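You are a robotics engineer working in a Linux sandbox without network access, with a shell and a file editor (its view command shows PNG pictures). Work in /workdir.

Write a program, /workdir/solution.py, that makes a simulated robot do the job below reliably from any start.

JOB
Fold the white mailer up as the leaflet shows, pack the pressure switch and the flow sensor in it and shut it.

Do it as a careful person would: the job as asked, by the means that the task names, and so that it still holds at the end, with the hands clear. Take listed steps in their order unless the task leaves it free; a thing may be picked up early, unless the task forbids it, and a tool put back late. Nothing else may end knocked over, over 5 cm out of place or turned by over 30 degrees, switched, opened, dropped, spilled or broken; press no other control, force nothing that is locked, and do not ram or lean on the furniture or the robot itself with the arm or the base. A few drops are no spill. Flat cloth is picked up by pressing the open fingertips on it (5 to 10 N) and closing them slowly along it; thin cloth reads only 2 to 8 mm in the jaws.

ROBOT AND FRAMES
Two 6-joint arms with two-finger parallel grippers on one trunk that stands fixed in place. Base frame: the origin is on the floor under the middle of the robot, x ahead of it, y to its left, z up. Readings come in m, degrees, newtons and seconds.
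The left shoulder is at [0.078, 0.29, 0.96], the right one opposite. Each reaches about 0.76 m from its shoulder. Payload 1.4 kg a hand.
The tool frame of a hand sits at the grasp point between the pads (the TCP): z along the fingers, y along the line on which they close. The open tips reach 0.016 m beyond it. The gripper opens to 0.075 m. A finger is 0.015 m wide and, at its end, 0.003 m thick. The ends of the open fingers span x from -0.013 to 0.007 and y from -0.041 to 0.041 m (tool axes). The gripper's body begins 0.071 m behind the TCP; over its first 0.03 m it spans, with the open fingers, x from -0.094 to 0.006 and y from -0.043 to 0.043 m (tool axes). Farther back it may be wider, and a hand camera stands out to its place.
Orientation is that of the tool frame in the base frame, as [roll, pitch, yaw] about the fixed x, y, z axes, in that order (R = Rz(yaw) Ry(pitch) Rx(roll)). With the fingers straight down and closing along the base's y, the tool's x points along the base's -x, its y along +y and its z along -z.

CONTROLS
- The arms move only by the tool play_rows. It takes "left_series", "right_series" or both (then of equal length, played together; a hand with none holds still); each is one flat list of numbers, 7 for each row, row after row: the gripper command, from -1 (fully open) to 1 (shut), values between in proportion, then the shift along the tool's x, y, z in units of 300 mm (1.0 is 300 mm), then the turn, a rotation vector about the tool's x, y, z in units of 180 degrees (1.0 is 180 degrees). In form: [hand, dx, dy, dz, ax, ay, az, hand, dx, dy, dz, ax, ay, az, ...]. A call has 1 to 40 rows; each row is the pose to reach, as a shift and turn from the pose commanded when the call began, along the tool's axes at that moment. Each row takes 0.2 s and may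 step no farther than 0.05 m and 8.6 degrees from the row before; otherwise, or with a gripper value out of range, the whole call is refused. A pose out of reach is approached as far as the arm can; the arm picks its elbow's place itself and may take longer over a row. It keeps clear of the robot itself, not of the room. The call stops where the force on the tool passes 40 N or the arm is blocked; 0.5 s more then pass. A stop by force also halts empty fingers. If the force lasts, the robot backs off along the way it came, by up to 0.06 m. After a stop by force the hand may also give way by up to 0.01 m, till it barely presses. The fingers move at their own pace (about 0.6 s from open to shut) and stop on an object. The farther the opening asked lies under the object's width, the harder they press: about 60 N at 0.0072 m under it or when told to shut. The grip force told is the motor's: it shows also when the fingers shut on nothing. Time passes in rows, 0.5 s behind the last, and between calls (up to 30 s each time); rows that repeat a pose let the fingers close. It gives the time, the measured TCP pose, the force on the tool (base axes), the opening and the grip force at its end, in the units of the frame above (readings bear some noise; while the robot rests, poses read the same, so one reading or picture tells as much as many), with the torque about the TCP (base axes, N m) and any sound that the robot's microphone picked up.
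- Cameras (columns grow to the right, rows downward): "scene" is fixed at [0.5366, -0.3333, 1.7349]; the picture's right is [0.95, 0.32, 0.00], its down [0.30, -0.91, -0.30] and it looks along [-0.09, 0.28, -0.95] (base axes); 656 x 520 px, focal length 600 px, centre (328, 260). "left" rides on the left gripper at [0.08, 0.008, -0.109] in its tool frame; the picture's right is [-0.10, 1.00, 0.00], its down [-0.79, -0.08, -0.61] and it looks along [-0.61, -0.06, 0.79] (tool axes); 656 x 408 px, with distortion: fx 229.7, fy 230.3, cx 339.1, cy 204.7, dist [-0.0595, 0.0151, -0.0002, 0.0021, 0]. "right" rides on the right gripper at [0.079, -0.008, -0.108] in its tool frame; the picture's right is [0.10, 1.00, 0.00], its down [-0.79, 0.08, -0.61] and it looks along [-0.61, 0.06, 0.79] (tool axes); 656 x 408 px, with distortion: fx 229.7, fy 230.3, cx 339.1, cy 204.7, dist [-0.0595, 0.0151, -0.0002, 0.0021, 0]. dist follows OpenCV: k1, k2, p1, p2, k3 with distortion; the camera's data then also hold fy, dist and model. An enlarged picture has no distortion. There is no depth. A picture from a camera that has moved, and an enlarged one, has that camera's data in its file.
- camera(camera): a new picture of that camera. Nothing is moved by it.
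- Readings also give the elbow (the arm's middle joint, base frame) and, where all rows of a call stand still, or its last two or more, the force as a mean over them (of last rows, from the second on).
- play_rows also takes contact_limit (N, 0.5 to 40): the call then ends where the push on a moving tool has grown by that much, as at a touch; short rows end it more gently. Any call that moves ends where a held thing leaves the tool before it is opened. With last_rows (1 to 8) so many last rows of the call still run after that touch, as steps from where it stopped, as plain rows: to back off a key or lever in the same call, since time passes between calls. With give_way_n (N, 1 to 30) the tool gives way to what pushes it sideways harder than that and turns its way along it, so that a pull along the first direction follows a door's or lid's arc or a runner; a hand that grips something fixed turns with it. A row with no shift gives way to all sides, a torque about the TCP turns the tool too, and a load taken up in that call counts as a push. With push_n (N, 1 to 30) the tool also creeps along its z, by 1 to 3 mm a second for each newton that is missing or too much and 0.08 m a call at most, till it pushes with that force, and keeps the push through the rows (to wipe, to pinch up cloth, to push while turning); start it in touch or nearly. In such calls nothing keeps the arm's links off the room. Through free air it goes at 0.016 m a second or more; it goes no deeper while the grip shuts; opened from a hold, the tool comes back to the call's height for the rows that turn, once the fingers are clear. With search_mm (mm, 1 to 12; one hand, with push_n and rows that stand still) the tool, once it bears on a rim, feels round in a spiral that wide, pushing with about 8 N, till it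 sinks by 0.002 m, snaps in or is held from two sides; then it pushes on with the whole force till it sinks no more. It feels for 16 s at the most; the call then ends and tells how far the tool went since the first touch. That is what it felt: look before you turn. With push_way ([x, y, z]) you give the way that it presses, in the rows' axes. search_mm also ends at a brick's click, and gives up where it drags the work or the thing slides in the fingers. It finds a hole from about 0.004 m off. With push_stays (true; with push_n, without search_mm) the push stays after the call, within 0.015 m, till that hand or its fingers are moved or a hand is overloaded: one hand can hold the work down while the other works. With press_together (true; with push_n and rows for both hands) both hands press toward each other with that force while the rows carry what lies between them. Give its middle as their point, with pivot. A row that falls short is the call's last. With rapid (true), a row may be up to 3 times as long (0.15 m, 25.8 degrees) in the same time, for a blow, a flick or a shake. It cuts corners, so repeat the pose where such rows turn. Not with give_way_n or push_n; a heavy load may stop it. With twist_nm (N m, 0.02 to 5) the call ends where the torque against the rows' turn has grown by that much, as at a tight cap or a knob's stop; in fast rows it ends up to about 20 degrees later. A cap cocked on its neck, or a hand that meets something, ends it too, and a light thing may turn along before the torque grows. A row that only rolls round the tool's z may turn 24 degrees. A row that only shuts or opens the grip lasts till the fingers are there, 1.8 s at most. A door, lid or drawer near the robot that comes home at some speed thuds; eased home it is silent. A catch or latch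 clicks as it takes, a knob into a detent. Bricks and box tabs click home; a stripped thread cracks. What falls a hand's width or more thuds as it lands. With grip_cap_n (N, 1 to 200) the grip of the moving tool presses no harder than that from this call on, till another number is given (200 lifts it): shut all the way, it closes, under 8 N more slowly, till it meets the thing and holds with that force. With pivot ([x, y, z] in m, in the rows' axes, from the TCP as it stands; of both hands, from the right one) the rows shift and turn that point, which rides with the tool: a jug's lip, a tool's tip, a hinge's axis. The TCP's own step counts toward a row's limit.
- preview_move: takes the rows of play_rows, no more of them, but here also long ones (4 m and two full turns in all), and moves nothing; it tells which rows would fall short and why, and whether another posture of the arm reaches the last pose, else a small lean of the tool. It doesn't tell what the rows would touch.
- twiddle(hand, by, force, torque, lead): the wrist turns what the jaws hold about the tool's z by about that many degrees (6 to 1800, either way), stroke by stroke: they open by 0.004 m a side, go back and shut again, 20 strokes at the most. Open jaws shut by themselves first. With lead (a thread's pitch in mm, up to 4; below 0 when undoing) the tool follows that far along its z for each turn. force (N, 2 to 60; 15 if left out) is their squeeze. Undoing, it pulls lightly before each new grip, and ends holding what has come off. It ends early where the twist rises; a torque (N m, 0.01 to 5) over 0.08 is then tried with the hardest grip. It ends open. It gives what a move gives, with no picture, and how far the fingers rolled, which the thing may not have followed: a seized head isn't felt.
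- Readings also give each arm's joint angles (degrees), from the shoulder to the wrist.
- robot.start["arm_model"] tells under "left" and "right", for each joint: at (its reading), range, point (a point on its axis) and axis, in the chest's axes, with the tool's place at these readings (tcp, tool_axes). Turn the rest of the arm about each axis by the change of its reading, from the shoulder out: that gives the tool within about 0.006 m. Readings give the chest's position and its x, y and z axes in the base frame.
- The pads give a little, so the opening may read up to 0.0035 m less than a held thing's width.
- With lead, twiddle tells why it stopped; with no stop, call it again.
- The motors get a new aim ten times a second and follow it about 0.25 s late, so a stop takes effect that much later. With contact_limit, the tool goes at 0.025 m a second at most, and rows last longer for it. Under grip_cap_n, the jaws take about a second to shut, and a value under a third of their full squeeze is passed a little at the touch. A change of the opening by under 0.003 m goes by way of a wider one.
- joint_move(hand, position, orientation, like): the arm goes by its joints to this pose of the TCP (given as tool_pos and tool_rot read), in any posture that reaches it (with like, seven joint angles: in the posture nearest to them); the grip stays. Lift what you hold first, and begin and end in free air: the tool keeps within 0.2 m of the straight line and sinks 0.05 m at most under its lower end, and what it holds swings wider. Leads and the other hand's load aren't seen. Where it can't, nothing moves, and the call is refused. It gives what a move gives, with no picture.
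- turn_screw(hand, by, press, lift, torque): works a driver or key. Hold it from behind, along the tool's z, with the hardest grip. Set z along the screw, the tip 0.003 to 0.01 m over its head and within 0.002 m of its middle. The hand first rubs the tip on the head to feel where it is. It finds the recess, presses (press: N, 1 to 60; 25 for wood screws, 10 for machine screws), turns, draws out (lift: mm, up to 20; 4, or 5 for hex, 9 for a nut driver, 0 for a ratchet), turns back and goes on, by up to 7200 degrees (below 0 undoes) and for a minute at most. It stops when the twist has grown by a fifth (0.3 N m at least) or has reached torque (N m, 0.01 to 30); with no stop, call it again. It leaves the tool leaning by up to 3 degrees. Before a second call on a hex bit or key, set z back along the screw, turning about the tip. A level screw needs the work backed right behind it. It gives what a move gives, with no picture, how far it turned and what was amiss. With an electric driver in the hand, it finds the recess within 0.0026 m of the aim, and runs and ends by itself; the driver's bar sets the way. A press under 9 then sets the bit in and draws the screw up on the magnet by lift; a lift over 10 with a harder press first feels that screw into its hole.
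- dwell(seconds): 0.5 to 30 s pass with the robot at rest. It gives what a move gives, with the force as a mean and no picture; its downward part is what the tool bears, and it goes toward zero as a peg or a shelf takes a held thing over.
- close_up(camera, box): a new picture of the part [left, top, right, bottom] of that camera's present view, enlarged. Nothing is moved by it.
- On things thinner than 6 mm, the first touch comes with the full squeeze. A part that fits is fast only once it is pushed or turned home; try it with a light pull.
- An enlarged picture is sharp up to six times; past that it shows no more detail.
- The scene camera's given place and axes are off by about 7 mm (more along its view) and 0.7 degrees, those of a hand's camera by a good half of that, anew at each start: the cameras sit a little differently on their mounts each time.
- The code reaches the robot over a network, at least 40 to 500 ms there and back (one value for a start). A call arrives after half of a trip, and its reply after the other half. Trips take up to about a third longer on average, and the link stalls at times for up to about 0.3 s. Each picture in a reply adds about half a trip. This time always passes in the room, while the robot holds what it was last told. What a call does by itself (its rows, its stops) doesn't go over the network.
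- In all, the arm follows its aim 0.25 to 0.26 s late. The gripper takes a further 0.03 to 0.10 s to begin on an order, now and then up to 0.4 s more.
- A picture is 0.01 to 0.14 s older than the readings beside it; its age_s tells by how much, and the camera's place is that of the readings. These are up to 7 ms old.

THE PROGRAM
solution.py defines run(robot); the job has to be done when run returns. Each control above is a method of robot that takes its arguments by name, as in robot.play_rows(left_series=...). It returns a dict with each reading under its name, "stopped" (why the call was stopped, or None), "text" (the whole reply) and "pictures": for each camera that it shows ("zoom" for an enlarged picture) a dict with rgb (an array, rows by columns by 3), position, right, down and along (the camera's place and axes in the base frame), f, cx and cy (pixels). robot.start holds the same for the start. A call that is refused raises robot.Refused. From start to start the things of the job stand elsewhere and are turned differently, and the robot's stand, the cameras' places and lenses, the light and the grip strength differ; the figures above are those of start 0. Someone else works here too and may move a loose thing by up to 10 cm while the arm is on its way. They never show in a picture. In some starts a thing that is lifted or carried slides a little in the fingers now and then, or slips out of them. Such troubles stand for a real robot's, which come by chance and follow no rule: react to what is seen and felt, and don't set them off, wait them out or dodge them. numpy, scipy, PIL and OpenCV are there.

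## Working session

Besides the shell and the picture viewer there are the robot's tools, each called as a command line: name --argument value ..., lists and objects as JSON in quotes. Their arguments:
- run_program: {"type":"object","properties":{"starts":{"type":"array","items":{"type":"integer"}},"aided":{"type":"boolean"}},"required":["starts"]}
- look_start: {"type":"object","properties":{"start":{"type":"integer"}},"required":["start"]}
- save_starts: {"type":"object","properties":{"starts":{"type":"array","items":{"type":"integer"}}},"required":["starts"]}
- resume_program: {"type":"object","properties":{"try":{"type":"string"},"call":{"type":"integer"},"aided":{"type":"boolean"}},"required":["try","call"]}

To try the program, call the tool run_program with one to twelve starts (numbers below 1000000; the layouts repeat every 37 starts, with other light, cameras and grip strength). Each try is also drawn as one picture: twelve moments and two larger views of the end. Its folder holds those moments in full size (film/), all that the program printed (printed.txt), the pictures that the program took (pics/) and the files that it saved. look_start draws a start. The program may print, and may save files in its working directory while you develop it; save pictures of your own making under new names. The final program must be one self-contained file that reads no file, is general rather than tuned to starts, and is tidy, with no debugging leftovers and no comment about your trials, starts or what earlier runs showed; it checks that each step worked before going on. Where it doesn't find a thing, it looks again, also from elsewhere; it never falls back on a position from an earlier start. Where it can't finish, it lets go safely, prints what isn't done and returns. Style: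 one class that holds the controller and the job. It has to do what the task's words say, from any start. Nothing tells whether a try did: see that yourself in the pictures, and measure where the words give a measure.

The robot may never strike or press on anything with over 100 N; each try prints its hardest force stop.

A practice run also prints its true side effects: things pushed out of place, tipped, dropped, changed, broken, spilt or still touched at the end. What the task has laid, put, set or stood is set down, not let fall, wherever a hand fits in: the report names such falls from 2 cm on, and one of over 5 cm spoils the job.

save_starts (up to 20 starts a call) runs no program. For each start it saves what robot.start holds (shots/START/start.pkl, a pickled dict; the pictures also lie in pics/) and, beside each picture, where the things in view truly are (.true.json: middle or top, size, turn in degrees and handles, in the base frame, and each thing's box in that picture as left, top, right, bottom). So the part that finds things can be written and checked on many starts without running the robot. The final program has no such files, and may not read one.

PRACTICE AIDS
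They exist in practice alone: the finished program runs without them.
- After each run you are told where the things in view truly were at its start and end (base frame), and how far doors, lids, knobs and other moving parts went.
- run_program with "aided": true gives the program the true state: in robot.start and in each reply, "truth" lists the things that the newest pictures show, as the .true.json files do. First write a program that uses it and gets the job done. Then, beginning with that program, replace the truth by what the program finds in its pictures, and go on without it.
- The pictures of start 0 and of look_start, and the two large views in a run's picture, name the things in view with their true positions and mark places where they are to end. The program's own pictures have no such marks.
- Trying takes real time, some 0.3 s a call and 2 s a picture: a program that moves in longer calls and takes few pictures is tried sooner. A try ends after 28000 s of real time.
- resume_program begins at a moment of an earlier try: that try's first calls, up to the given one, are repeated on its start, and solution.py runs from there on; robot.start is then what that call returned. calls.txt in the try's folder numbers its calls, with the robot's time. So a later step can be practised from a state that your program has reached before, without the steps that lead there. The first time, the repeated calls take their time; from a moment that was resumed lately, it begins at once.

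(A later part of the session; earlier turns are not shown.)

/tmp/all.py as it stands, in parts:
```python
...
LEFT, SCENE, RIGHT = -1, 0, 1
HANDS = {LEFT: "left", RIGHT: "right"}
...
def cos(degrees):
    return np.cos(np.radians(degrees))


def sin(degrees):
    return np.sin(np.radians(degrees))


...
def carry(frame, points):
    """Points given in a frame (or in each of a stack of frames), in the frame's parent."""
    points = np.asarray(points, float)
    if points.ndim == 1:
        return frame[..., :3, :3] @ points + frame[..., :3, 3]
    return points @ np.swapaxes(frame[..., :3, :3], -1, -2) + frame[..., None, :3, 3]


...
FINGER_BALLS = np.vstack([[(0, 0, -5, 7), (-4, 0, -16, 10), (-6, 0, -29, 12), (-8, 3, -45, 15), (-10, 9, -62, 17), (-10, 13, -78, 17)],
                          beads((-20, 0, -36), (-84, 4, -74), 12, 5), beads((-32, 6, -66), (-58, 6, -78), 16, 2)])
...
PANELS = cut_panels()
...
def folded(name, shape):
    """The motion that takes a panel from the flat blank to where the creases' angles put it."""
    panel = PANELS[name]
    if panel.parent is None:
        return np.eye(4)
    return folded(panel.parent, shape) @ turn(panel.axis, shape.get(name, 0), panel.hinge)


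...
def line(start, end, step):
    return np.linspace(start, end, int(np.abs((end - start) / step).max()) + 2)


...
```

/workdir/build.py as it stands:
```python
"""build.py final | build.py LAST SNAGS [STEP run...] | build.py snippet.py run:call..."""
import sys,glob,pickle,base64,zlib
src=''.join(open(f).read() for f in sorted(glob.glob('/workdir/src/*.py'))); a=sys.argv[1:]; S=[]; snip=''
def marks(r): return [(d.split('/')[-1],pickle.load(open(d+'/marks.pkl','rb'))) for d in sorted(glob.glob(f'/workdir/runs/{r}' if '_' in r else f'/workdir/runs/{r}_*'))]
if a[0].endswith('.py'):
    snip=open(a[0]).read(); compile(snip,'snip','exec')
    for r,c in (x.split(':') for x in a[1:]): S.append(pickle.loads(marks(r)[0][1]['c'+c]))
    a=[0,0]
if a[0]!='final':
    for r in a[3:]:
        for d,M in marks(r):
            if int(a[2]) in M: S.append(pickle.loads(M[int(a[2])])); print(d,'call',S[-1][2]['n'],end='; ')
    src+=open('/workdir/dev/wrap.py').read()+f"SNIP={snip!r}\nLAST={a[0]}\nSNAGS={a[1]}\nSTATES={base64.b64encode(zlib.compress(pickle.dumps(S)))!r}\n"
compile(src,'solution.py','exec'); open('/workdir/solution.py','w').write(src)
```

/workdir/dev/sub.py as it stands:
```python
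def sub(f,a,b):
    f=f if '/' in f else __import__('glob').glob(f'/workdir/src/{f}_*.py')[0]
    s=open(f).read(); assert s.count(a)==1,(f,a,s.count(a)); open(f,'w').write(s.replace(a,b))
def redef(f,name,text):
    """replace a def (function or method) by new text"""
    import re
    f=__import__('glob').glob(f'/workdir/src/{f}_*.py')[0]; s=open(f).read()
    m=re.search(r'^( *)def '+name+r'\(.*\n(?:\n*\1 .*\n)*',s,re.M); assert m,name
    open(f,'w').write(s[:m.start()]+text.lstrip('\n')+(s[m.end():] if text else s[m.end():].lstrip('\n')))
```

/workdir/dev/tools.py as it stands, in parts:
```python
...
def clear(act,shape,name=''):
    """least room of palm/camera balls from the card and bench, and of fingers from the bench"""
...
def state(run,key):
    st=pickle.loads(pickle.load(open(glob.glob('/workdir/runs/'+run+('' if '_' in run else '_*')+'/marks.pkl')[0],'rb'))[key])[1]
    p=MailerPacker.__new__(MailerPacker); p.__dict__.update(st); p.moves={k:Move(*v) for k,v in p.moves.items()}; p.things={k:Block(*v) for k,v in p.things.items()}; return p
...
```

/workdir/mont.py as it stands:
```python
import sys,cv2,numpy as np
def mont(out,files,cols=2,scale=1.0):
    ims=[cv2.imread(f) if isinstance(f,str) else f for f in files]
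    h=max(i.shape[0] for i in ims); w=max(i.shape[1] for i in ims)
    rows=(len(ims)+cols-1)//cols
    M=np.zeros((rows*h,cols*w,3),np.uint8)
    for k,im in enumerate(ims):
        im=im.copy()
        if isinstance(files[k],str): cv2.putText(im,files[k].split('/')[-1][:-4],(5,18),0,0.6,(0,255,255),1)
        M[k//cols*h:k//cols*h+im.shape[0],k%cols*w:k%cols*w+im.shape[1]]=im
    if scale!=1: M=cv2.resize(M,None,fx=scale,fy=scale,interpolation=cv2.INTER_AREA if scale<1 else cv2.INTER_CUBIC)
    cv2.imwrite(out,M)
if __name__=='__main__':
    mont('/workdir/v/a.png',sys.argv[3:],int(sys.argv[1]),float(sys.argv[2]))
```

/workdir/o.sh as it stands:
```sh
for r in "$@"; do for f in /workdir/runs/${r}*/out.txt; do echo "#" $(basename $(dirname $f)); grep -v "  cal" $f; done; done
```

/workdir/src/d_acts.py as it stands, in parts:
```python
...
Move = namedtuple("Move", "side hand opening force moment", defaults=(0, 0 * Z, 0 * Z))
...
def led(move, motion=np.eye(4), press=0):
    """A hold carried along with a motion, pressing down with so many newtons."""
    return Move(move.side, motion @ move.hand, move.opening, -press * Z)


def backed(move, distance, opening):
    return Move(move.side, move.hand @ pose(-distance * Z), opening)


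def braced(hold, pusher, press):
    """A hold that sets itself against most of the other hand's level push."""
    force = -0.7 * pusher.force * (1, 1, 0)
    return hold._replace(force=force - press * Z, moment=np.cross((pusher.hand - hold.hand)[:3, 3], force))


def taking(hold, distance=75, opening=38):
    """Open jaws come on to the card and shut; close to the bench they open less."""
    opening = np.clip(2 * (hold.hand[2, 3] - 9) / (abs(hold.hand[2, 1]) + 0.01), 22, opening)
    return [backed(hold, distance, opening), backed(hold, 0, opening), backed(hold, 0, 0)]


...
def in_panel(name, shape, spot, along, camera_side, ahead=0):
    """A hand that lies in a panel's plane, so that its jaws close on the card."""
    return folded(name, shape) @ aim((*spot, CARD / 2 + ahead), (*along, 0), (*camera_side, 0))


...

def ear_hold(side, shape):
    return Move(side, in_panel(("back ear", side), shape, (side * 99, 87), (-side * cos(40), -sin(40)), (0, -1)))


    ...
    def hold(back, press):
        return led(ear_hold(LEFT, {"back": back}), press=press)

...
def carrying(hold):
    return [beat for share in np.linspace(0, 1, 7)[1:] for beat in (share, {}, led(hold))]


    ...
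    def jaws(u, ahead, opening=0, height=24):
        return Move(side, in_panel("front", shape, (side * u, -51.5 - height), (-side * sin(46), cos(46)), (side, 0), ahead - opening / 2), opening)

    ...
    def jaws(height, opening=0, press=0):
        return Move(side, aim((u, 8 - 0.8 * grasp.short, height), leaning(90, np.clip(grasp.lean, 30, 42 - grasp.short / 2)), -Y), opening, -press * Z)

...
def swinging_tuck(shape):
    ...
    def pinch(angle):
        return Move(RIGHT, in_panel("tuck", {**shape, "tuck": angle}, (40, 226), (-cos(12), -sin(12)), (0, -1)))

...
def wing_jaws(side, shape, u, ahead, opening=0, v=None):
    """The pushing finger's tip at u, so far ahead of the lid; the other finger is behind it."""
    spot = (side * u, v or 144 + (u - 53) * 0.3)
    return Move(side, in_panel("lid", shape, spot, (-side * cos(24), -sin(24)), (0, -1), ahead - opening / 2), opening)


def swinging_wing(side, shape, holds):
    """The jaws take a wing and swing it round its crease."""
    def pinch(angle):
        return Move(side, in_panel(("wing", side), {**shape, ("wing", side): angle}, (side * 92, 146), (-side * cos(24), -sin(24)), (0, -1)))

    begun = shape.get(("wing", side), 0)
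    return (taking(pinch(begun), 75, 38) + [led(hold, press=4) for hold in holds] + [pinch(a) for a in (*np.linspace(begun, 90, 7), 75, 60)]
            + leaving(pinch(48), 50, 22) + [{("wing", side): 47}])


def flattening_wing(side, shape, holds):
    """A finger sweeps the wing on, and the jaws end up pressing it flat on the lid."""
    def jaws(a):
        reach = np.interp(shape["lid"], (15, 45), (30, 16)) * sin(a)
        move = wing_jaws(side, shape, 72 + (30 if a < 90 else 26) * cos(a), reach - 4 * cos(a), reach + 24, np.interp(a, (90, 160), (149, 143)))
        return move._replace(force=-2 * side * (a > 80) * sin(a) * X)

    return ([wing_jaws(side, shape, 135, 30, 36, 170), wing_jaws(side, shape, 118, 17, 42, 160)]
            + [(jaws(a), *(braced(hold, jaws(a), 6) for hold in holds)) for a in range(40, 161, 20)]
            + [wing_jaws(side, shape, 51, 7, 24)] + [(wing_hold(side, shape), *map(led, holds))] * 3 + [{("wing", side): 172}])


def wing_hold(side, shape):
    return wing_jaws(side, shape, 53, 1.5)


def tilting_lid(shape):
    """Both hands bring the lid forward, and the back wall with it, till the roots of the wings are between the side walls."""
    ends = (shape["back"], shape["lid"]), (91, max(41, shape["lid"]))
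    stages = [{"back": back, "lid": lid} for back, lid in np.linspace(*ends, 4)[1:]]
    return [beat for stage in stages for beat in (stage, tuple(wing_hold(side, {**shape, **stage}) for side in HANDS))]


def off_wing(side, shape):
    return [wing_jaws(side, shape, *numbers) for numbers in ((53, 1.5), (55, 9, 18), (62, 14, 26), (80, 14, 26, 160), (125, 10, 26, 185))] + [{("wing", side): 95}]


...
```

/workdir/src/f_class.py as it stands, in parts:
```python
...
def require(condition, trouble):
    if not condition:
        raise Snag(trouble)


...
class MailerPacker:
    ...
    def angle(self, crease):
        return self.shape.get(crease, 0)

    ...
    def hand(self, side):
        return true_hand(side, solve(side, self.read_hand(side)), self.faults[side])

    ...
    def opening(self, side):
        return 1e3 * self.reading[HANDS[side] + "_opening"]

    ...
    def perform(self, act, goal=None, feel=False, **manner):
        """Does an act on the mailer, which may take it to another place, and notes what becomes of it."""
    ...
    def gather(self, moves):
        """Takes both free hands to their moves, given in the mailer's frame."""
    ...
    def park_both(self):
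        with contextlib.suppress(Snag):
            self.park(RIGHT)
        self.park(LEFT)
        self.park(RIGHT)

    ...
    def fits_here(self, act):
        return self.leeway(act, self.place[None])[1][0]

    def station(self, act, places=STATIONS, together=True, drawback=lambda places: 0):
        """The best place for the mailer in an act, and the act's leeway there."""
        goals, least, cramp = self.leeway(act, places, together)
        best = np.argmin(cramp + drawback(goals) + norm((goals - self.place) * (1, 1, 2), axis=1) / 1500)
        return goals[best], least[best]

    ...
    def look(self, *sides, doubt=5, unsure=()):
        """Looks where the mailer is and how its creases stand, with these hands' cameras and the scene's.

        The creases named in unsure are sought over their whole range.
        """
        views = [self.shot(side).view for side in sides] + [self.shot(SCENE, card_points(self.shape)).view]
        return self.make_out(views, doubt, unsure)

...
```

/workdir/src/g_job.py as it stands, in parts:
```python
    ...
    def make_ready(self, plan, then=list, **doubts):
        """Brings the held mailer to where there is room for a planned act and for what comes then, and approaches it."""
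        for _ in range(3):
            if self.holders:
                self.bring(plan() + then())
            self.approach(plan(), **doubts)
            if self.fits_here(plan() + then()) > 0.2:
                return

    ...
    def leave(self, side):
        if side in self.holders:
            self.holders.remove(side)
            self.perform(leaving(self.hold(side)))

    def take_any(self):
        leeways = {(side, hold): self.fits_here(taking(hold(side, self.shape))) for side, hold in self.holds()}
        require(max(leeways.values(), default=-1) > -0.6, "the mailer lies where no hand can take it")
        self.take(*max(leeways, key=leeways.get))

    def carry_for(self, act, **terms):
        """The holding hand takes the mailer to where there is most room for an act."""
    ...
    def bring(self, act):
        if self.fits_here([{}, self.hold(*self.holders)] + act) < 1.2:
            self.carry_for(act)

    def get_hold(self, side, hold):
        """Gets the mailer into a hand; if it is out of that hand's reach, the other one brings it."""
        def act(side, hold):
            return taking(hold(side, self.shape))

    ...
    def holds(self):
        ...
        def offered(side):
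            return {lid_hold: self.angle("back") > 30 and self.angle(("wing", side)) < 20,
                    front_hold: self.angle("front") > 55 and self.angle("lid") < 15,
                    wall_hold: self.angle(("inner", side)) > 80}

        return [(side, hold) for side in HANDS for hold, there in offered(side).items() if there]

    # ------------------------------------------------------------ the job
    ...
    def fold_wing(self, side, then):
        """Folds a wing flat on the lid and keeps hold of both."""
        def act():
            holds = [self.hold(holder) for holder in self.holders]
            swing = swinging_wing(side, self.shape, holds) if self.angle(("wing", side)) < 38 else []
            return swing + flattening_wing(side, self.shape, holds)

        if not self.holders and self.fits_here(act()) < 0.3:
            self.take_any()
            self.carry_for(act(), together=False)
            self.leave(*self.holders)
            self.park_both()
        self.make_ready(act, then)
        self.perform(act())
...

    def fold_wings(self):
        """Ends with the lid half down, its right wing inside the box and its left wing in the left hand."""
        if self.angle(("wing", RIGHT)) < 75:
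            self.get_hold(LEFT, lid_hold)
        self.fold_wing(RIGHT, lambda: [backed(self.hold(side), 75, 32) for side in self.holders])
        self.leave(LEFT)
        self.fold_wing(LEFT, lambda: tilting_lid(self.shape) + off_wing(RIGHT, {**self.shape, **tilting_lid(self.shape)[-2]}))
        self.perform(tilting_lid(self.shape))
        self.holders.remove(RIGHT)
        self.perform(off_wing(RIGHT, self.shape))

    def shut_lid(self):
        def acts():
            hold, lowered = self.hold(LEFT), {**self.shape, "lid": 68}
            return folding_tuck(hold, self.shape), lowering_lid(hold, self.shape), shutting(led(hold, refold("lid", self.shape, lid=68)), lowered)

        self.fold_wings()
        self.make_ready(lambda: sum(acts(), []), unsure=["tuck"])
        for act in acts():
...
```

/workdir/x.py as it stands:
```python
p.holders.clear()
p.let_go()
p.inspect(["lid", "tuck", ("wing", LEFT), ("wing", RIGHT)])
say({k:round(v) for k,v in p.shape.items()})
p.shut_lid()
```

```bash
cd /workdir; grep -n -A32 '^Panel' src/a_geo.py | cut -c1-170; cat dev/tools.py; grep -n 'JOINT_RANGE =' -A3 src/a_geo.py; cat dev/dry.py
```

```text
233:Panel = namedtuple("Panel", "parent hinge axis outline")
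234-CARD = 3.0
235-
236-
237-def cut_panels():
238-    """The blank as it lies flat. Panels that come in pairs are named (kind, side)."""
239-    def both(half):
240-        return half + [(-u, v) for u, v in half[::-1] if u]
241-
242-    ear = [(80, 54.7), (123, 54.7), (126.8, 58.8), (126.8, 88.6), (102, 103.2), (80, 104.8)]
243-    cut = {"floor": (None, (0, 0), X, both([(83.3, -51.5), (83.3, 51.5)])),
244-           "front": ("floor", (0, -51.5), -X, both([(0, -95.6), (5.5, -97), (9.3, -101), (10.9, -106.6), (80, -106.6), (80, -51.5)])),
245-           "back": ("floor", (0, 51.5), X, both([(80, 51.5), (80, 106.6)])),
246-           "lid": ("back", (0, 106.6), X, both([(72.1, 106.6), (72.1, 206.1)])),
247-           "tuck": ("lid", (0, 206.1), X, both([(67, 206.1), (67, 235), (65.5, 242.3), (61.3, 248.5), (55, 252.7), (48, 254.2)]))}
248-    for side in HANDS:
249-        pairs = {"front ear": ("front", [(u, -v) for u, v in ear[::-1]]),
250-                 "back ear": ("back", ear),
251-                 "outer": ("floor", [(83.3, -51.5), (88, -53.1), (138.4, -53.1), (138.4, 53.1), (88, 53.1), (83.3, 51.5)]),
252-                 "top": (("outer", side), [(138.4, -49), (145.1, -48.7), (145.1, 48.7), (138.4, 49)]),
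253-                 "inner": (("top", side), [(145.1, -48.7), (197.3, -45.8), (197.3, -9.8), (200.3, -7.8), (200.3, 7.8),
254-                                           (197.3, 9.8), (197.3, 45.8), (145.1, 48.7)]),
255-                 "wing": ("lid", [(72.1, 108.8), (79, 110), (87, 114), (95, 120.5), (103, 129.5), (110, 139.5),
256-                                  (117.3, 151.3), (117.3, 183.3), (72.1, 199)])}
257-        for kind, (parent, outline) in pairs.items():
258-            cut[kind, side] = (parent, (side * outline[0][0], 0), -side * Y, [(side * u, v) for u, v in outline][::side])
259-    return {name: Panel(parent, np.r_[hinge, CARD / 2], axis, np.column_stack([outline, np.full(len(outline), CARD / 2)]))
260-            for name, (parent, hinge, axis, outline) in cut.items()}
261-
262-
263-PANELS = cut_panels()
264-NAMES = list(PANELS)
265-PLACE = ("x", "y", "yaw", "z", "tip", "roll")
import glob,json,pickle,sys,time,os
os.environ["OMP_NUM_THREADS"]=os.environ["OPENBLAS_NUM_THREADS"]="1"
open('/tmp/all.py','w').write(''.join(open(f).read() for f in sorted(glob.glob('/workdir/src/*.py')))); exec(compile(open('/tmp/all.py').read(),'/tmp/all.py','exec'))
np.set_printoptions(precision=1,suppress=True,linewidth=220)
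sys.path.insert(0,'/workdir')
from mont import mont
TRUE={'front':'front wall','back':'back wall','lid':'lid','tuck':'tuck flap'}
for _s,_n in HANDS.items(): TRUE.update({('front ear',_s):_n+' front ear',('back ear',_s):_n+' back ear',('outer',_s):_n+' outer wall',('top',_s):_n+' wall top',('inner',_s):_n+' inner wall',('wing',_s):_n+' lid wing'})
def short(k): return k if isinstance(k,str) else {'front ear':'fe','back ear':'be','outer':'out','inner':'in'}.get(k[0],k[0])+'LR'[k[1]>0]
def fmt(d,p=0): return ' '.join(f'{short(k)}={v:.{p}f}' for k,v in d.items())
def load(f):
    p=json.load(open(f[:-3]+'json')); p['rgb']=cv2.imread(f)[:,:,::-1].copy(); return p
def read_pose(r,s): return pose(1e3*np.array(r[HANDS[s]+'_tool_pos'])-BENCH*Z,Rotation.from_euler('xyz',r[HANDS[s]+'_tool_rot'],degrees=True).as_matrix())@pose(TIP*Z)
def arm_balls(r,faults):
    return np.vstack([np.c_[hull(s,solve(s,true_hand(s,solve(s,read_pose(r,s)),faults[s])),r[HANDS[s]+'_opening']*1e3),BALL_RADII] for s in HANDS])
def draw(view,shape,k=1,balls=False):
    im=cv2.resize(view.rgb[:,:,::-1],None,fx=k,fy=k); e=visible_edges(view,shape); m=matches([view],shape)[0]
    for p,a in zip(e.pixel,m): cv2.circle(im,tuple((((p+.5)*k-.5)*16).astype(int)),16,(0,255,0) if a>.4 else (0,0,255),-1,16,4)
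    if balls:
        for b in view.balls:
            d=b[:3]-view.pose[:3,3]; A=aim(b[:3],d,np.array([.3,.5,.7])); t=np.arange(0,360,20); P=pixels(view,carry(A,np.c_[cos(t),sin(t),0*t]*b[3]))
            if P.min()>-5e3: cv2.polylines(im,[(P*k).astype('i4')],True,(255,200,0),1)
    return im
def world(s):
    """a packer with the true layout of start s"""
    L=pickle.load(open('/workdir/v/layouts.pkl','rb'))[s]; F,T,cam=pickle.load(open(f'/workdir/v/leaf{s}.pkl','rb'))
    if s==22: F=lying(500,380,-47)
    if s==17: T=lying(472,-98,46)
    p=MailerPacker.__new__(MailerPacker); p.faults={k:np.zeros(15) for k in HANDS}; p.L=L
    p.things={'leaflet':Block(F@turn(X,60)@pose((0,151,-100)),(420,302,100),0),TRAY:Block(T@pose(-3*Z),(190,125,14),0)}
    for k in(SWITCH,SENSOR):
        if k.split()[1] in L: p.things[k]=Block(pose(4*Z)@lying(*L[k.split()[1]]),BLOCKS[k],0)
    p.shape=dict(zip(PLACE,L['mailer']))
    p.bench=ConvexHull(np.vstack([card_points(p.shape),carry(F,SHEET_CORNERS),carry(T,CORNERS*BLOCKS[TRAY])])[:,:2]).equations
    return p
def study(act,starts=range(37),S=None):
    S=STATIONS if S is None else S; o=[]
    for s in starts:
        G,m,c=world(s).leeway(act,S); o.append(f'{s}:{m.max():.1f}/{(m>1).sum()}@'+','.join(f'{v:.0f}' for v in G[c.argmin()]))
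    print('  '.join(o),flush=True)
def why(p,act,place,lim=1.5):
    F=lying(*place); A={}; W={}
    def rec(k,v,i):
        if v<W.get(k,(lim,))[0]: W[k]=(round(float(v),1),i)
    sh={}
    for i,b in enumerate(act):
        if isinstance(b,float): F=lying(*(p.place+b*(place-p.place))); continue
        if isinstance(b,dict): sh.update(b); rec('card',p.mailer_room(F[None],sh)[0]/12,i); continue
        for m in moves_of(b):
            q=true_joints(m.side,F@m.hand,p.faults[m.side]); n='LR'[m.side>0]
            for j,v in enumerate(joint_room(q)): rec(f'{n}j{j+1}'+'-+'[int(q[j]>JOINT_RANGE[j].mean())],v/6,i)
            A[m.side]=hull(m.side,solve(m.side,F@m.hand),m.opening)
            for k,B in dict(p.things,trunk=TRUNK).items(): rec(n+k,((block_room(B,A[m.side])-BALL_RADII).min()-4)/10,i)
            rec(n+'table',(A[m.side][FINGERS:,2]-BALL_RADII[FINGERS:]).min()/5,i)
        if len(A)==2: rec('arms',(arms_room(A[-1],A[1])-4)/10,i)
    rec('bench',(p.bench_room(carry(F,PANELS["floor"].outline)).min()+25)/12,0)
    print(place,W)
def clear(act,shape,name=''):
    """least room of palm/camera balls from the card and bench, and of fingers from the bench"""
    shape=dict(shape); o=[]
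    for i,b in enumerate(act):
        if isinstance(b,dict): shape.update(b)
        elif not isinstance(b,float):
            T=cKDTree(card_points(shape))
            for m in moves_of(b):
                B=carry(m.hand,PALM_BALLS[:,:3]); d=T.query(B)[0]-PALM_BALLS[:,3]-1.5; f=FINGER_BALLS[:,:3]+m.opening/2*Y; f=carry(m.hand,np.vstack([f[1:],f[1:]*(1,-1,1)]))
                o.append((d.min(),(B[:,2]-PALM_BALLS[:,3]).min(),(f[:,2]-np.tile(FINGER_BALLS[1:,3],2)).min(),i))
    o=np.array(o); print(name,*[f'{n} {o[:,k].min():.0f}@{o[o[:,k].argmin(),3]:.0f}' for k,n in enumerate(('card','bench','fingers'))])
def state(run,key):
    st=pickle.loads(pickle.load(open(glob.glob('/workdir/runs/'+run+('' if '_' in run else '_*')+'/marks.pkl')[0],'rb'))[key])[1]
    p=MailerPacker.__new__(MailerPacker); p.__dict__.update(st); p.moves={k:Move(*v) for k,v in p.moves.items()}; p.things={k:Block(*v) for k,v in p.things.items()}; return p
def looks(run):
    return pickle.load(open(f'/workdir/runs/{run}/looks.pkl','rb'))
def views_of(L):
    out=[]
    for v in L['views']:
        rgb=cv2.imdecode(v[0],1); m=make_view(dict(rgb=rgb,f=1,cx=0,cy=0),np.eye(4),None); out.append(View(m[0],m[1],*v[1:]))
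    return out
def pic_of(run,call):
    """the picture file taken by a camera/close_up call"""
    calls=[l.split() for l in open(f'/workdir/runs/{run}/calls.txt') if l[0].isdigit()]
    k=sum(c[-1]=='close_up' for c in calls if int(c[0])<=call)
    return sorted(glob.glob(f'/workdir/runs/{run}/pics/*zoom.png'))[k-1]
118:JOINT_RANGE = np.array([[-148, 173], [-88, 118], [2, 175], [-88, 88], [2, 178], [-118, 118]], float)
119-JOINT_ZERO = np.array([0, 0, 90, 0, 90, 0], float)
120-JOINT_STIFFNESS = np.array([330, 330, 330, 15, 16, 11]) * 1e3 * np.pi / 180
121-PARKED = np.array([-25, -15, 125, 60, 90, 0], float)
"""dry.py LAST starts... : kinematics only"""
exec(open('/workdir/dev/tools.py').read())
import traceback
def dry(s,last,verbose=False):
    W=world(s); log=[]
    class Fake:
        class Refused(Exception): pass
        start=pickle.load(open(f'/workdir/shots/{s}/start.pkl','rb')); t=0; n=0
        def __init__(f): f.r={k:v for k,v in f.start.items() if k!='pictures'}; f.r.update(stopped=None,text='')
        def play_rows(f,**k):
            for side,h in HANDS.items():
                if h+'_series' in k:
                    R=np.reshape(k[h+'_series'],(-1,7)); assert len(R)<=40; r=R[-1]; T=read_pose(f.r,side)@pose(-TIP*Z)@nudge(np.r_[r[1:4]*300,r[4:]*180])
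                    f.r.update({h+'_tool_pos':(T[:3,3]+BENCH*Z)/1e3,h+'_tool_rot':Rotation.from_matrix(T[:3,:3]).as_euler('xyz',degrees=True),h+'_opening':max((1-r[0])/2*.075,p.thick()/1e3)})
            f.r.update({h+'_ft_force':[0,0,15] for h in HANDS.values()}); f.t+=len(R)*.2+.8; f.n+=1; return dict(f.r,heard='click')
        def joint_move(f,**k): return dict(f.r)
        def dwell(f,seconds): f.t+=seconds; return dict(f.r)
    p=MailerPacker(Fake()); p.looks=0; p.W=W; p.log=log; p.thick=lambda:2
    def survey():
        p.shape,p.things,p.bench=W.shape,W.things,W.bench
        for side in HANDS: p.park(side)
    def look(*a,**k): p.looks+=len(a)+1; return 0
    p.survey=survey; p.look=look; real=p.station; go=p.go; where=lambda:'/'.join([f.name for f in traceback.extract_stack() if hasattr(MailerPacker,f.name)][:-1])
    def station(*a,**k):
        r=real(*a,**k); t='%.1f@%.0f,%.0f,%.0f'%(r[1],*r[0]); t in log or log.append(t); return r
    def spygo(*a,**k):
        go(*a,**k); d=arms_room(p.balls(-1),p.balls(1))
        if d<3: log.append(f'ARMS{d:.0f}:'+where())
    p.station=station; p.go=spygo; sl=p.slide; p.slide=lambda g:(log.append('s'),sl(g))
    def spyroute(*a):
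        r=ROUTE(*a)
        if r[1]>6: log.append('lack%.0f:'%r[1]+where())
        return r
    globals()['route']=spyroute
    if os.path.exists('/workdir/dev/dry2.py'): exec(open('/workdir/dev/dry2.py').read(),{**globals(),'p':p,'s':s})
    t=time.process_time()
    try:
        for i,(w,st,_) in enumerate(p.steps()[:last+1]): st(); log.append(f'|{i}')
    except Snag as e: log.append(f'SNAG {e} {[f.name for f in traceback.extract_tb(e.__traceback__)][1:-1]}')
    print(s,*log[1:],f't={p.robot.t:.0f} n={p.robot.n} pics={p.looks} cpu={time.process_time()-t:.0f}',flush=True)
    return p
ROUTE=route
def job(s): dry(s,int(sys.argv[1]))
if __name__=='__main__' and len(sys.argv)>1:
    from multiprocessing import Pool
    Pool(2).map(job,[int(a) for a in sys.argv[2:]] or range(37),1)
```

```bash
cd /workdir; cat > /tmp/e.py <<'E'
exec(open('dev/sub.py').read())
sub('d','''def ear_hold(side, shape):''','''def tuck_hold(side, shape):
    return Move(side, in_panel("tuck", shape, (side * 40, 228), (-side * cos(12), -sin(12)), (0, -1)))


def ear_hold(side, shape):''')
sub('d','''Move(RIGHT, in_panel("tuck", {**shape, "tuck": angle}, (40, 226), (-cos(12), -sin(12)), (0, -1)))''','''tuck_hold(RIGHT, {**shape, "tuck": angle})''')
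sub('g','''                    wall_hold: self.angle(("inner", side)) > 80}''','''                    wall_hold: self.angle(("inner", side)) > 80 and self.angle("lid") < 15,
                    tuck_hold: self.angle("tuck") > 35 and self.angle(("wing", side)) >= 20}''')
sub('g','''        def act():
            holds = [self.hold(holder) for holder in self.holders]
            swing = swinging_wing(side, self.shape, holds) if self.angle(("wing", side)) < 38 else []
            return swing + flattening_wing(side, self.shape, holds)

        if not self.holders and self.fits_here(act()) < 0.3:
            self.take_any()
            self.carry_for(act(), together=False)
            self.leave(*self.holders)
            self.park_both()
''','''        def act():
            swing = swinging_wing(side, self.shape, self.hold(-side)) if self.angle(("wing", side)) < 38 else []
            return swing + flattening_wing(side, self.shape, self.hold(-side))

''')
sub('g','''        if self.angle(("wing", RIGHT)) < 75:
            self.get_hold(LEFT, lid_hold)
        self.fold_wing(RIGHT, lambda: [backed(self.hold(side), 75, 32) for side in self.holders])
''','''        self.get_hold(LEFT, lid_hold if self.angle(("wing", LEFT)) < 20 else tuck_hold)
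        self.fold_wing(RIGHT, lambda: [backed(self.hold(LEFT), 75, 32)])
''')
sub('g','''            if self.holders:
                self.bring(plan() + then())
''','''            self.bring(plan() + then())
''')
sub('d','def swinging_wing(side, shape, holds):','def swinging_wing(side, shape, hold):')
sub('d','[led(hold, press=4) for hold in holds]','[led(hold, press=4)]')
sub('d','def flattening_wing(side, shape, holds):','def flattening_wing(side, shape, hold):')
sub('d','(jaws(a), *(braced(hold, jaws(a), 6) for hold in holds))','(jaws(a), braced(hold, jaws(a), 6))')
sub('d','*map(led, holds))]','led(hold))]')
E
python3 /tmp/e.py; cat > /tmp/t.py <<'E'
exec(open('/workdir/dev/tools.py').read())
for lid,tuck in ((46,55),(0,50),(60,55)):
  for run in ('122_start38','122_start20'):
    p=state(run,13); p.shape.update({'lid':lid,'back':91,'tuck':tuck,('wing',1):100,('wing',-1):100,'x':418,'y':4,'yaw':-82})
    sh=p.shape
    print(lid,[round(p.fits_here(taking(tuck_hold(s,sh))),1) for s in HANDS])
    a=taking(tuck_hold(LEFT,sh))+flattening_wing(RIGHT,sh,tuck_hold(LEFT,sh)); print(' Lhold',p.station([{}]+a))
    a=taking(tuck_hold(RIGHT,sh))+flattening_wing(LEFT,sh,tuck_hold(RIGHT,sh)); print(' Rhold',p.station([{}]+a))
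    a=taking(tuck_hold(RIGHT,sh))+taking(tuck_hold(LEFT,sh)); print(' handover',p.station([{}]+a))
    a=[wing_hold(RIGHT,sh)]+flattening_wing(LEFT,sh,wing_hold(RIGHT,sh)); print(' 2nd',p.station([{}]+a))
  clear(taking(tuck_hold(LEFT,sh)),sh)
  T=cKDTree(carry(folded(('wing',-1),sh),np.vstack([line(a,b,1) for a,b in zip(PANELS['wing',-1].outline,np.roll(PANELS['wing',-1].outline,1,0))])))
  for op in (38,28,22):
    f=FINGER_BALLS[:,:3]+op/2*Y; f=np.vstack([f,f*(1,-1,1)]); print(op,min((T.query(carry(backed(tuck_hold(LEFT,sh),d,op).hand,f))[0]-np.tile(FINGER_BALLS[:,3],2)).min() for d in range(0,75,2)))
print(FINGER_BALLS)
E
python3 /tmp/t.py
```

```text
46 [np.float64(-9.2), np.float64(-10.1)]
 Lhold (array([340., 172., -90.]), np.float64(-0.576436948892398))
 Rhold (array([460., 232., -62.]), np.float64(-0.479641722004736))
 handover (array([390., 280., -70.]), np.float64(-1.274157508308593))
 2nd (array([430.,  -8., -86.]), np.float64(2.4883709206019184))
46 [np.float64(-11.0), np.float64(-7.2)]
 Lhold (array([350., 160., -94.]), np.float64(0.10320003057472842))
 Rhold (array([590.,  76., -86.]), np.float64(1.2951018251866084))
 handover (array([400., 244., -78.]), np.float64(-0.4990065765230369))
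 2nd (array([490.,  64., -78.]), np.float64(2.6683428125144393))
 card 467@1 bench 51@0 fingers 61@0
38 10.911161050219505
28 13.885978451795136
22 15.675387246628052
0 [np.float64(1.4), np.float64(-0.3)]
 Lhold (array([420.,   4., -78.]), np.float64(1.993380266026558))
 Rhold (array([410.,  28., -94.]), np.float64(1.6814255443691415))
 handover (array([350.,   4., -86.]), np.float64(0.3898451519959198))
 2nd (array([410.,  -8., -70.]), np.float64(2.262531814380065))
0 [np.float64(1.6), np.float64(-0.4)]
 Lhold (array([430.,  64., -78.]), np.float64(0.45859921658019953))
 Rhold (array([470.,  76., -90.]), np.float64(1.6725632561760555))
 handover (array([510.,  16., -86.]), np.float64(0.13957598422695572))
 2nd (array([440.,  76., -78.]), np.float64(1.7310849839374576))
 card 491@1 bench 115@1 fingers 144@1
38 13.585913743649598
28 16.206695950280967
22 17.77606886009089
60 [np.float64(-10.8), np.float64(-14.2)]
 Lhold (array([360., 208., -86.]), np.float64(-1.17199891463394))
 Rhold (array([450., 292., -54.]), np.float64(-1.5361199531757042))
 handover (array([420., 304., -66.]), np.float64(-4.290799586999985))
 2nd (array([460.,  16., -86.]), np.float64(2.044471658632377))
60 [np.float64(-12.4), np.float64(-11.3)]
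 Lhold (array([370., 184., -90.]), np.float64(-0.11881782617129251))
 Rhold (array([590., 148., -78.]), np.float64(0.9049314917928909))
 handover (array([410., 268., -74.]), np.float64(-1.059616748253165))
 2nd (array([540.,   4., -86.]), np.float64(2.8280142378397333))
 card 458@1 bench 1@0 fingers 13@0
38 10.911161050219512
28 13.88597845179515
22 15.67538724662807
[[  0.    0.   -5.    7. ]
 [ -4.    0.  -16.   10. ]
 [ -6.    0.  -29.   12. ]
 [ -8.    3.  -45.   15. ]
 [-10.    9.  -62.   17. ]
 [-10.   13.  -78.   17. ]
 [-20.    0.  -36.   12. ]
 [-36.    1.  -45.5  12. ]
 [-52.    2.  -55.   12. ]
 [-68.    3.  -64.5  12. ]
 [-84.    4.  -74.   12. ]
 [-32.    6.  -66.   16. ]
 [-58.    6.  -78.   16. ]]
```

```bash
cd /workdir; cat > /tmp/e.py <<'E'
exec(open('dev/sub.py').read())
redef('d','flattening_wing','''
def wing_sweep(side, shape):
    """A finger sweeps the wing on, and the jaws end up pressing it flat on the lid."""
    def jaws(a):
        reach = np.interp(shape["lid"], (15, 45), (30, 18)) * sin(a)
        move = wing_jaws(side, shape, 72 + (30 if a < 90 else 26) * cos(a), reach - 4 * cos(a), reach + 24, np.interp(a, (90, 160), (149, 143)))
        return move._replace(force=-2 * side * (a > 80) * sin(a) * X)

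    return ([wing_jaws(side, shape, 135, 30, 36, 170), wing_jaws(side, shape, 118, 17, 42, 160)] + [jaws(a) for a in range(40, 161, 20)]
            + [wing_jaws(side, shape, 51, 7, 24)] + [wing_hold(side, shape)] * 3)


def flattening_wing(side, shape, hold):
    moves = wing_sweep(side, shape)
    return (moves[:2] + [(move, braced(hold, move, 6)) for move in moves[2:-4]] + [moves[-4]] + [(move, led(hold)) for move in moves[-3:]]
            + [{("wing", side): 172}])


def flattening_wings(shape):
    """Both wings are swept at once, so that the mailer stays in its place without being held."""
    return list(zip(*(wing_sweep(side, shape) for side in HANDS))) + [{("wing", side): 172 for side in HANDS}]
''')
sub('g','''            return {lid_hold: self.angle("back") > 30 and self.angle(("wing", side)) < 20,
                    front_hold: self.angle("front") > 55 and self.angle("lid") < 15,
                    wall_hold: self.angle(("inner", side)) > 80 and self.angle("lid") < 15,
                    tuck_hold: self.angle("tuck") > 35 and self.angle(("wing", side)) >= 20}

        return [(side, hold) for side in HANDS for hold, there in offered(side).items() if there]''','''            return {lid_hold: self.angle("back") > 30 and self.angle(("wing", side)) < 20,
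                    tuck_hold: self.angle("tuck") > 35 and self.angle(("wing", side)) >= 20,
                    front_hold: self.angle("front") > 55 and self.angle("lid") < 15,
                    wall_hold: self.angle(("inner", side)) > 80 and self.angle("lid") < 15}

        return [(side, hold) for side in HANDS for hold, there in offered(side).items() if there]''')
redef('g','fold_wings','''
    def fold_wings(self):
        """Ends with the lid half down, its right wing inside the box and its left wing in the left hand."""
        if min(self.angle(("wing", side)) for side in HANDS) > 75:
            self.gather(flattening_wings(self.shape)[0])
            require(self.look(*HANDS) < 14, "the mailer has been moved")
            self.perform(flattening_wings(self.shape))
            self.holders.update(HANDS)
            require(all(3.5 < self.opening(side) < 10 for side in HANDS), "the jaws missed the wings")
        else:
            self.get_hold(LEFT, lid_hold if self.angle(("wing", LEFT)) < 20 else tuck_hold)
            self.fold_wing(RIGHT, lambda: [backed(self.hold(LEFT), 75, 32)])
            self.leave(LEFT)
            self.fold_wing(LEFT, lambda: tilting_lid(self.shape) + off_wing(RIGHT, {**self.shape, **tilting_lid(self.shape)[-2]}))
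        self.perform(tilting_lid(self.shape))
        self.holders.remove(RIGHT)
        self.perform(off_wing(RIGHT, self.shape))
''')
E
python3 /tmp/e.py; python3 build.py x.py 122_start38:428
```

```text
(no output)
```

resume_program --try "122_start38" --call 428 --aided true

```text
start 38: the program ran to its end; ended at 853 s after 37 calls; force stops 0; side effects: none; picture: runs/124_start38/film.png
truly, at the start (base frame, m): white mailer middle [0.258, 0.09, 0.741], turned -82.0 degrees; pressure switch middle [0.646, -0.076, 0.754], turned 28.0 degrees; white mailer inside top [0.262, 0.091, 0.743], turned -82.0 degrees; flow sensor middle [0.61, 0.006, 0.754], turned 18.0 degrees; white mailer left back ear middle [0.321, 0.202, 0.741], turned to 0.0 degrees (shut 90.0, open 0.0); white mailer left lid wing middle [0.401, 0.203, 0.741], turned to 0.0 degrees (shut 90.0, open 0.0); white mailer back wall middle [0.337, 0.101, 0.741], turned to -0.0 degrees (shut 90.0, open 0.0); white mailer lid middle [0.413, 0.112, 0.741], turned to -0.0 degrees (shut 90.0, open 0.0); white mailer left outer wall middle [0.243, 0.2, 0.741], turned to -0.0 degrees (shut 90.0, open 0.0); white mailer tuck flap middle [0.486, 0.122, 0.741], turned to -0.0 degrees (shut 90.0, open 0.0); white mailer left wall top middle [0.239, 0.231, 0.741], turned to -0.0 degrees (shut 90.0, open 0.0); white mailer right inner wall middle [0.282, -0.08, 0.741], turned to -0.0 degrees (shut 90.0, open 0.0); white mailer left inner wall middle [0.234, 0.26, 0.741], turned to -0.0 degrees (shut 90.0, open 0.0); white mailer right wall top middle [0.278, -0.05, 0.741], turned to -0.0 degrees (shut 90.0, open 0.0); white mailer right lid wing middle [0.427, 0.021, 0.741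], turned to 0.0 degrees (shut 90.0, open 0.0); white mailer right back ear middle [0.349, 0.0, 0.741], turned to 0.0 degrees (shut 90.0, open 0.0)
truly, at the end (base frame, m): white mailer middle [0.46, -0.029, 0.741], turned -94.0 degrees; white mailer right front ear middle [0.425, -0.107, 0.768], turned to 89.4 degrees (shut 90.0, open 0.0); white mailer right wall top middle [0.455, -0.109, 0.797], turned to 80.5 degrees (shut 90.0, open 0.0); white mailer right outer wall middle [0.454, -0.112, 0.769], turned to 89.6 degrees (shut 90.0, open 0.0); white mailer right inner wall middle [0.455, -0.105, 0.771], turned to 98.6 degrees (shut 90.0, open 0.0); white mailer right lid wing middle [0.456, -0.096, 0.775], turned to 103.3 degrees (shut 90.0, open 0.0); mailer leaflet middle [0.631, 0.328, 0.873], turned -35.0 degrees; white mailer left front ear middle [0.437, 0.053, 0.768], turned to 89.4 degrees (shut 90.0, open 0.0); white mailer front wall middle [0.409, -0.025, 0.769], turned to 89.1 degrees (shut 90.0, open 0.0); white mailer tuck flap middle [0.412, -0.026, 0.768], turned to 88.1 degrees (shut 90.0, open 0.0); white mailer left wall top middle [0.466, 0.051, 0.797], turned to 82.1 degrees (shut 90.0, open 0.0); white mailer lid middle [0.461, -0.029, 0.794], turned to 91.5 degrees (shut 90.0, open 0.0); white mailer left outer wall middle [0.466, 0.054, 0.769], turned to 89.5 degrees (shut 90.0, open 0.0); white mailer left inner wall middle [0.466, 0.047, 0.771], turned to 97.0 degrees (shut 90.0, open 0.0)
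truly, parts that move: white mailer left back ear turns from 90 (shut) to 0 (open) degrees: 0 at the start, 0 to 0 on the way, 0 at the end; white mailer left lid wing turns from 90 (shut) to 0 (open) degrees: 0 at the start, 0 to 172 on the way, 103.3 at the end; white mailer back wall turns from 90 (shut) to 0 (open) degrees: -0 at the start, -0 to 91.4 on the way, 91.2 at the end; white mailer lid turns from 90 (shut) to 0 (open) degrees: -0 at the start, -0 to 91.5 on the way, 91.5 at the end; white mailer left outer wall turns from 90 (shut) to 0 (open) degrees: -0 at the start, -0 to 89.6 on the way, 89.5 at the end; white mailer tuck flap turns from 90 (shut) to 0 (open) degrees: -0 at the start, -0 to 112.7 on the way, 88.1 at the end; white mailer left wall top turns from 90 (shut) to 0 (open) degrees: -0 at the start, -0 to 82.2 on the way, 82.1 at the end; white mailer right inner wall turns from 90 (shut) to 0 (open) degrees: -0 at the start, -0 to 98.7 on the way, 98.6 at the end
```

```bash
cd /workdir; sh o.sh 124 | grep -v MOVED | cut -c1-230
```

```text
# 124_start38
437 inspect: box(-2, -2, 0, 0) lid=47 back? LOOK 0.86/849 tuck~53(57) wingR~88(103)
{'x': 418, 'y': 4, 'yaw': -82, 'z': 0, 'back': 93, 'tip': 0, 'front': 90, 'lid': 46, ('back ear', 1): 76, ('front ear', 1): 88, ('outer', 1): 90, ('top', 1): 81, ('inner', 1): 103, ('back ear', -1): 104, ('front ear', -1): 88, ('o
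442 fold_wings: box(-4, 3, -1, 0) LOOK 0.78/444 tuck~49(57) wingR~90(103)
443 fold_wings: L(-53 20 80)+2+2+5 o5.1 F3 R(53 20 80)-1+3+4 o4.6 F3 box(-2, 11, 0, 0) lid=50 wingL=172 wingR=172
444 fold_wings: L(-53 22 81)+2+1+5 o5.1 F2 R(53 22 81)-1+2+4 o4.6 F1 box(-2, 11, 0, 1)
445 fold_wings: R(125 -5 112)+0+2-2 o26.3 F2 box(-1, 13, 1, 0) wingR=103
   station 440,-32,-98 1.7 from 414,2,-82
447 carry_for: L(-53 22 81)+1+3+6 o5.0 F6 box(-3, 15, 3, 1) lid=48
450 approach: box(2, -1, 0, 1) LOOK 0.82/354 tuck~61(57)
453 approach: box(1, 0, 0, 1) LOOK 0.80/329
454 shut_lid: L(-48 9 81)+0+3+4 o5.0 F4 R(17 -23 97)+2+2-1 o42.3 F5 box(0, 1, 0, 0) lid=50 tuck=107
455 shut_lid: L(-48 3 65)+1+1+6 o5.0 F4 R(17 -25 67)+1+1+2 o46.1 F8 box(-1, 2, 1, 0) lid=69 tuck=113
456 shut_lid: L(-113 -13 96)-1+2-1 o18.0 F2 R(112 -27 120)-0+2-1 o58.2 F2 box(-2, 9, 2, 0) lid=92 tuck=88 wingL=103
465 inspect: box(-2, -3, 0, 0) back? LOOK 0.89/907 tuck~92(88) wingL~93 wingR~93(103)
== end t=852 cpu=8
```

```bash
cd /workdir; for r in $(ls runs | grep _start | cut -d_ -f1 | sort -nu | tail -32); do n=$(ls -d runs/${r}_* | wc -l); s8=$(cat runs/${r}_*/out.txt 2>/dev/null | grep -c '^== [89] '); echo "$r n=$n locks=$s8" $(cat runs/${r}_*/out.txt 2>/dev/null | grep -o 'SNAG [^[]*' | cut -c6-40 | sort | uniq -c | tr -s ' ' | tr '\n' ';'); done | awk '$2!="n=1"'; sed -n '/== 4/,/== 10/p' runs/122_start58/out.txt | grep -v 'MOVED\|station' | cut -c1-170
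```

```text
102 n=8 locks=3 1 a place is out of reach ; 4 an arm could not follow ; 2 stopped in row 10 (left hand): the ; 1 stopped in row 11 (left hand): the ; 1 stopped in row 12 (left hand): the ; 1 stopped in row 16 (right hand): the; 1 stopped in row 21 (right hand): the; 1 stopped in row 27 (right hand): the; 1 stopped in row 3 (right hand): the ; 1 stopped in row 4 (left hand): the f; 1 stopped in row 8 (left hand): the f; 3 the blank could not be slid to wher; 1 the jaws missed the ears ; 4 the walls did not come up ; 1 the walls do not stay upright ;
107 n=8 locks=6 3 a place is out of reach ; 1 stopped in row 38 (left hand): the ; 1 stopped in row 39 (left hand): the ; 1 stopped in row 4 (left hand): the f; 6 stopped in row 7 (left hand): the f; 4 stopped in row 8 (left hand): the f; 1 the blank could not be slid to wher; 1 the front wall does not stand ; 6 the walls do not stay upright ;
110 n=8 locks=12 1 a place is out of reach ; 4 an ear does not stay in ; 1 stopped in row 1 (left hand): the f; 1 stopped in row 39 (left hand): the ; 1 stopped in row 4 (left hand): the f; 2 stopped in row 6 (left hand): the f; 1 the front wall does not stand ; 1 the mailer could not be made out ; 4 the right camera did not make the b;
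111 n=8 locks=16 7 a place is out of reach ; 1 the flow sensor does not lie well i; 1 the jaws missed the flow sensor ; 1 the jaws missed the pressure switch; 2 the mailer could not be made out ; 3 the pressure switch cannot be grasp;
112 n=6 locks=0 1 stopped in row 10 (right hand): the; 1 the flow sensor is gone from its pl; 1 the flow sensor was not found;
113 n=3 locks=0 1 a place is out of reach; 1 stopped in row 16 (right hand): the; 1 the flow sensor is gone from its pl; 1 the flow sensor was not found; 2 the jaws missed the pressure switch;
122 n=8 locks=14 3 a place is out of reach ; 1 an ear does not stay in ; 1 the back wall did not come up ; 5 the flow sensor does not lie well i; 1 the lid does not stay shut ; 1 the pressure switch has slipped out; 2 the right camera did not make the b;
== 4 fold the right ears in t=215 cpu=46
116 approach: box(2, 1, 0, 0) LOOK 0.91/700
117 take: L(-56 97 100)-1-1-0 o2.2 F1 box(1, 1, 0, 0) lid=3
118 carry_for: L(-56 97 100)+0+1+1 o2.2 F1 box(4, 0, 0, 0)
119 steady: L(-56 70 108)+0-0-1 o2.2 F9 box(4, 1, 0, 0) back=79
122 approach: box(0, -3, 0, 0) front? LOOK 0.87/527
123 fold_ears: R(140 16 43)-0-0-2 o0.0 F5 box(0, -5, 0, 0) lid=1 beR=75 front?
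125 fold_ears: box(0, -2, 0, 0) front? LOOK 0.85/497 beR~92(75)
126 fold_ears: R(125 -67 78)+1+0-1 o0.0 F3 feR=88 front?
128 fold_ears: box(-1, 0, 0, 0) front? LOOK 0.89/564
== 5 raise the right wall t=252 cpu=51
129 steady: L(-56 70 108)+0-0-0 o2.2 F8 box(5, 2, 0, 0) front=63
132 approach: box(-3, 1, 0, 0) front? LOOK 0.84/630 front~72
134 crease_side: L(-63 69 108)-1-2-1 o2.2 F10 R(190 -3 100)+0+0-3 o0.0 F2 box(-5, -4, 0, 0) outR=45 topR=10 front?
136 crease_side: box(-2, 0, 0, 0) front? LOOK 0.80/654 front~72
== 6 fold the left ears in t=272 cpu=53
138 carry_for: L(-60 72 108)+0+0+1 o2.2 F3 box(-2, 2, 0, 0)
141 approach: box(0, -3, 0, 0) front? LOOK 0.85/540
142 take: R(56 71 108)-0+0+2 o2.0 F5 box(0, -2, 0, 0) front?
143 leave: L(-120 78 151)+1+0+1 o32.1 F3 front?
145 carry_for: R(56 71 108)-1-1+2 o2.0 F3 box(-4, -7, 0, 1) back=76 lid=3
146 steady: R(56 70 108)-0-4-2 o2.0 F7 box(-4, -7, 0, 0) outR=40
149 approach: box(-2, -1, 0, 0) front? LOOK 0.87/551
150 fold_ears: L(-140 16 43)-0+1-2 o0.0 F3 box(2, -12, 0, 0) beL=76 front?
152 fold_ears: box(1, -3, -1, 0) front? LOOK 0.85/554
153 fold_ears: L(-125 -68 77)+1+1+0 o0.0 F3 box(1, -4, -1, 0) back=74 feL=88 front?
155 fold_ears: box(1, 0, 0, 0) front? LOOK 0.86/606
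== 7 raise the left wall t=325 cpu=59
156 steady: R(56 70 108)+1-0-2 o2.0 F9 box(-1, 1, -1, 0) back=80 front?
159 approach: box(0, -2, 0, 0) front? LOOK 0.88/570
161 crease_side: L(-190 -3 100)+1+0-1 o0.0 F2 R(57 68 108)+1-3-2 o2.0 F7 box(2, -9, 0, 0) back=77 beL=86 outL=45 topL=12 front?
163 crease_side: box(1, -1, -1, 0) front? LOOK 0.87/587 beL~76
== 8 roll and lock the right wall t=346 cpu=60
165 carry_for: R(56 75 108)+1-2+1 o2.0 F4 box(1, -2, 0, 0) beL=76
166 steady: R(56 63 109)-0-2-1 o2.0 F7 box(-1, -2, 0, 0) back=82 outR=38
169 approach: box(-3, 1, 0, 0) outL=41 front? LOOK 0.84/586
170 square_up: L(-77 10 13)-0+1+0 o7.8 F2 R(56 40 109)-1+0-1 o2.0 F10 box(-2, 0, 0, 0) back=93 beL=93 beR=88
172 square_up: box(-2, -1, 0, 0) LOOK 0.78/346 beL~76(93) beR~73(88)
173 square_up: L(-79 6 13)+1-1-2 o2.0 F2 R(56 57 109)-2-0+2 o2.0 F6 box(-2, -1, 1, 0) lid=-11 feL=90 beL=90
174 square_up: L(-79 6 13)+1-2-2 o2.7 F2
175 leave: R(117 63 152)-1+1-1 o32.1 F3 box(-1, -2, 1, 0) lid=-7
178 approach: box(0, -1, 0, 0) LOOK 0.87/815
179 square_up: R(42 -49 30)+2-1-1 o2.6 F10 box(-1, -2, 1, 0) front=93
180 square_up: L(-77 10 16)-0-3-3 o3.1 F2 R(42 -52 30)+1-1-3 o2.9 F7 box(0, -1, 0, 1) front=90 back=89 beR=83
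181 square_up: L(-77 10 16)-0-2-3 o2.2 F2
182 square_up: R(77 -55 96)-1+1-0 o32.5 F4 box(1, 1, 0, 1)
184 square_up: box(-1, 0, 0, 1) LOOK 0.88/690
185 lock_side: L(-80 9 16)+1-5-4 o2.2 F6 box(-1, -2, 0, 1)
188 approach: box(-2, -1, 0, 1) LOOK 0.88/668
189 lock_side: R(73 -3 29)-4+1+3 o27.4 F5 box(-3, -2, 1, 0) beR=89 outR=90 topR=99 inR=46 back?
190 lock_side: R(80 -3 33)-1-5-6 o12.9 F19 box(-2, -3, 0, 0) feR=90 topR=75 inR=95 back?
191 lock_side: R(80 -3 33)+0-5-6 o13.4 F19 topR=77 inR=93 back?
192 lock_side: R(80 -3 33)-1-4-7 o14.3 F15 back?
193 lock_side: R(80 -3 33)-1-4-9 o14.5 F11 back?
194 lock_side: R(80 -3 33)+9-9-12 o8.5 F15 box(5, -4, -1, 0) feL=88 beL=88 topR=73 inR=108 back?
   ! 195 heard click
195 lock_side: R(80 -3 33)+8-10-12 o9.2 F16 topR=80 inR=100 back?
196 lock_side: R(80 -3 33)+5-5-4 o9.2 F3 box(5, -3, -1, 1) back?
197 lock_side: R(80 -33 90)+1+0-3 o30.3 F1 back?
== 9 roll and lock the left wall t=424 cpu=70
200 approach: box(1, -2, -2, 1) LOOK 0.85/557
201 take: R(80 -0 32)+1+0+2 o8.7 F1 box(-1, -2, -2, 0) back?
202 leave: L(-86 -36 75)+1+2+0 o32.1 F2 box(-2, -2, -1, 0) beL=80 outL=30 back?
204 carry_for: R(80 -0 32)-0+1+1 o8.7 F4 box(-3, -2, -1, 0)
205 lock_side: R(80 -0 32)-1-1-2 o8.7 F8
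208 approach: box(1, -1, -1, 1) outL=32 LOOK 0.88/659
209 lock_side: L(-73 -3 29)+4+3+3 o27.0 F4 box(1, -3, 0, 0) beL=89 outL=89 topL=98 inL=48 back?
210 lock_side: L(-80 -3 33)+2-3-3 o8.5 F19 topL=70 inL=110 back?
   ! 211 heard click
211 lock_side: L(-80 -3 33)+2-2-4 o9.4 F16 topL=82 inL=98 back?
212 lock_side: L(-80 -3 33)+3+2+0 o9.4 F2 back?
213 lock_side: L(-80 -33 90)+2+1-0 o30.3 F2 back?
== 10 pack the first item t=461 cpu=75
```

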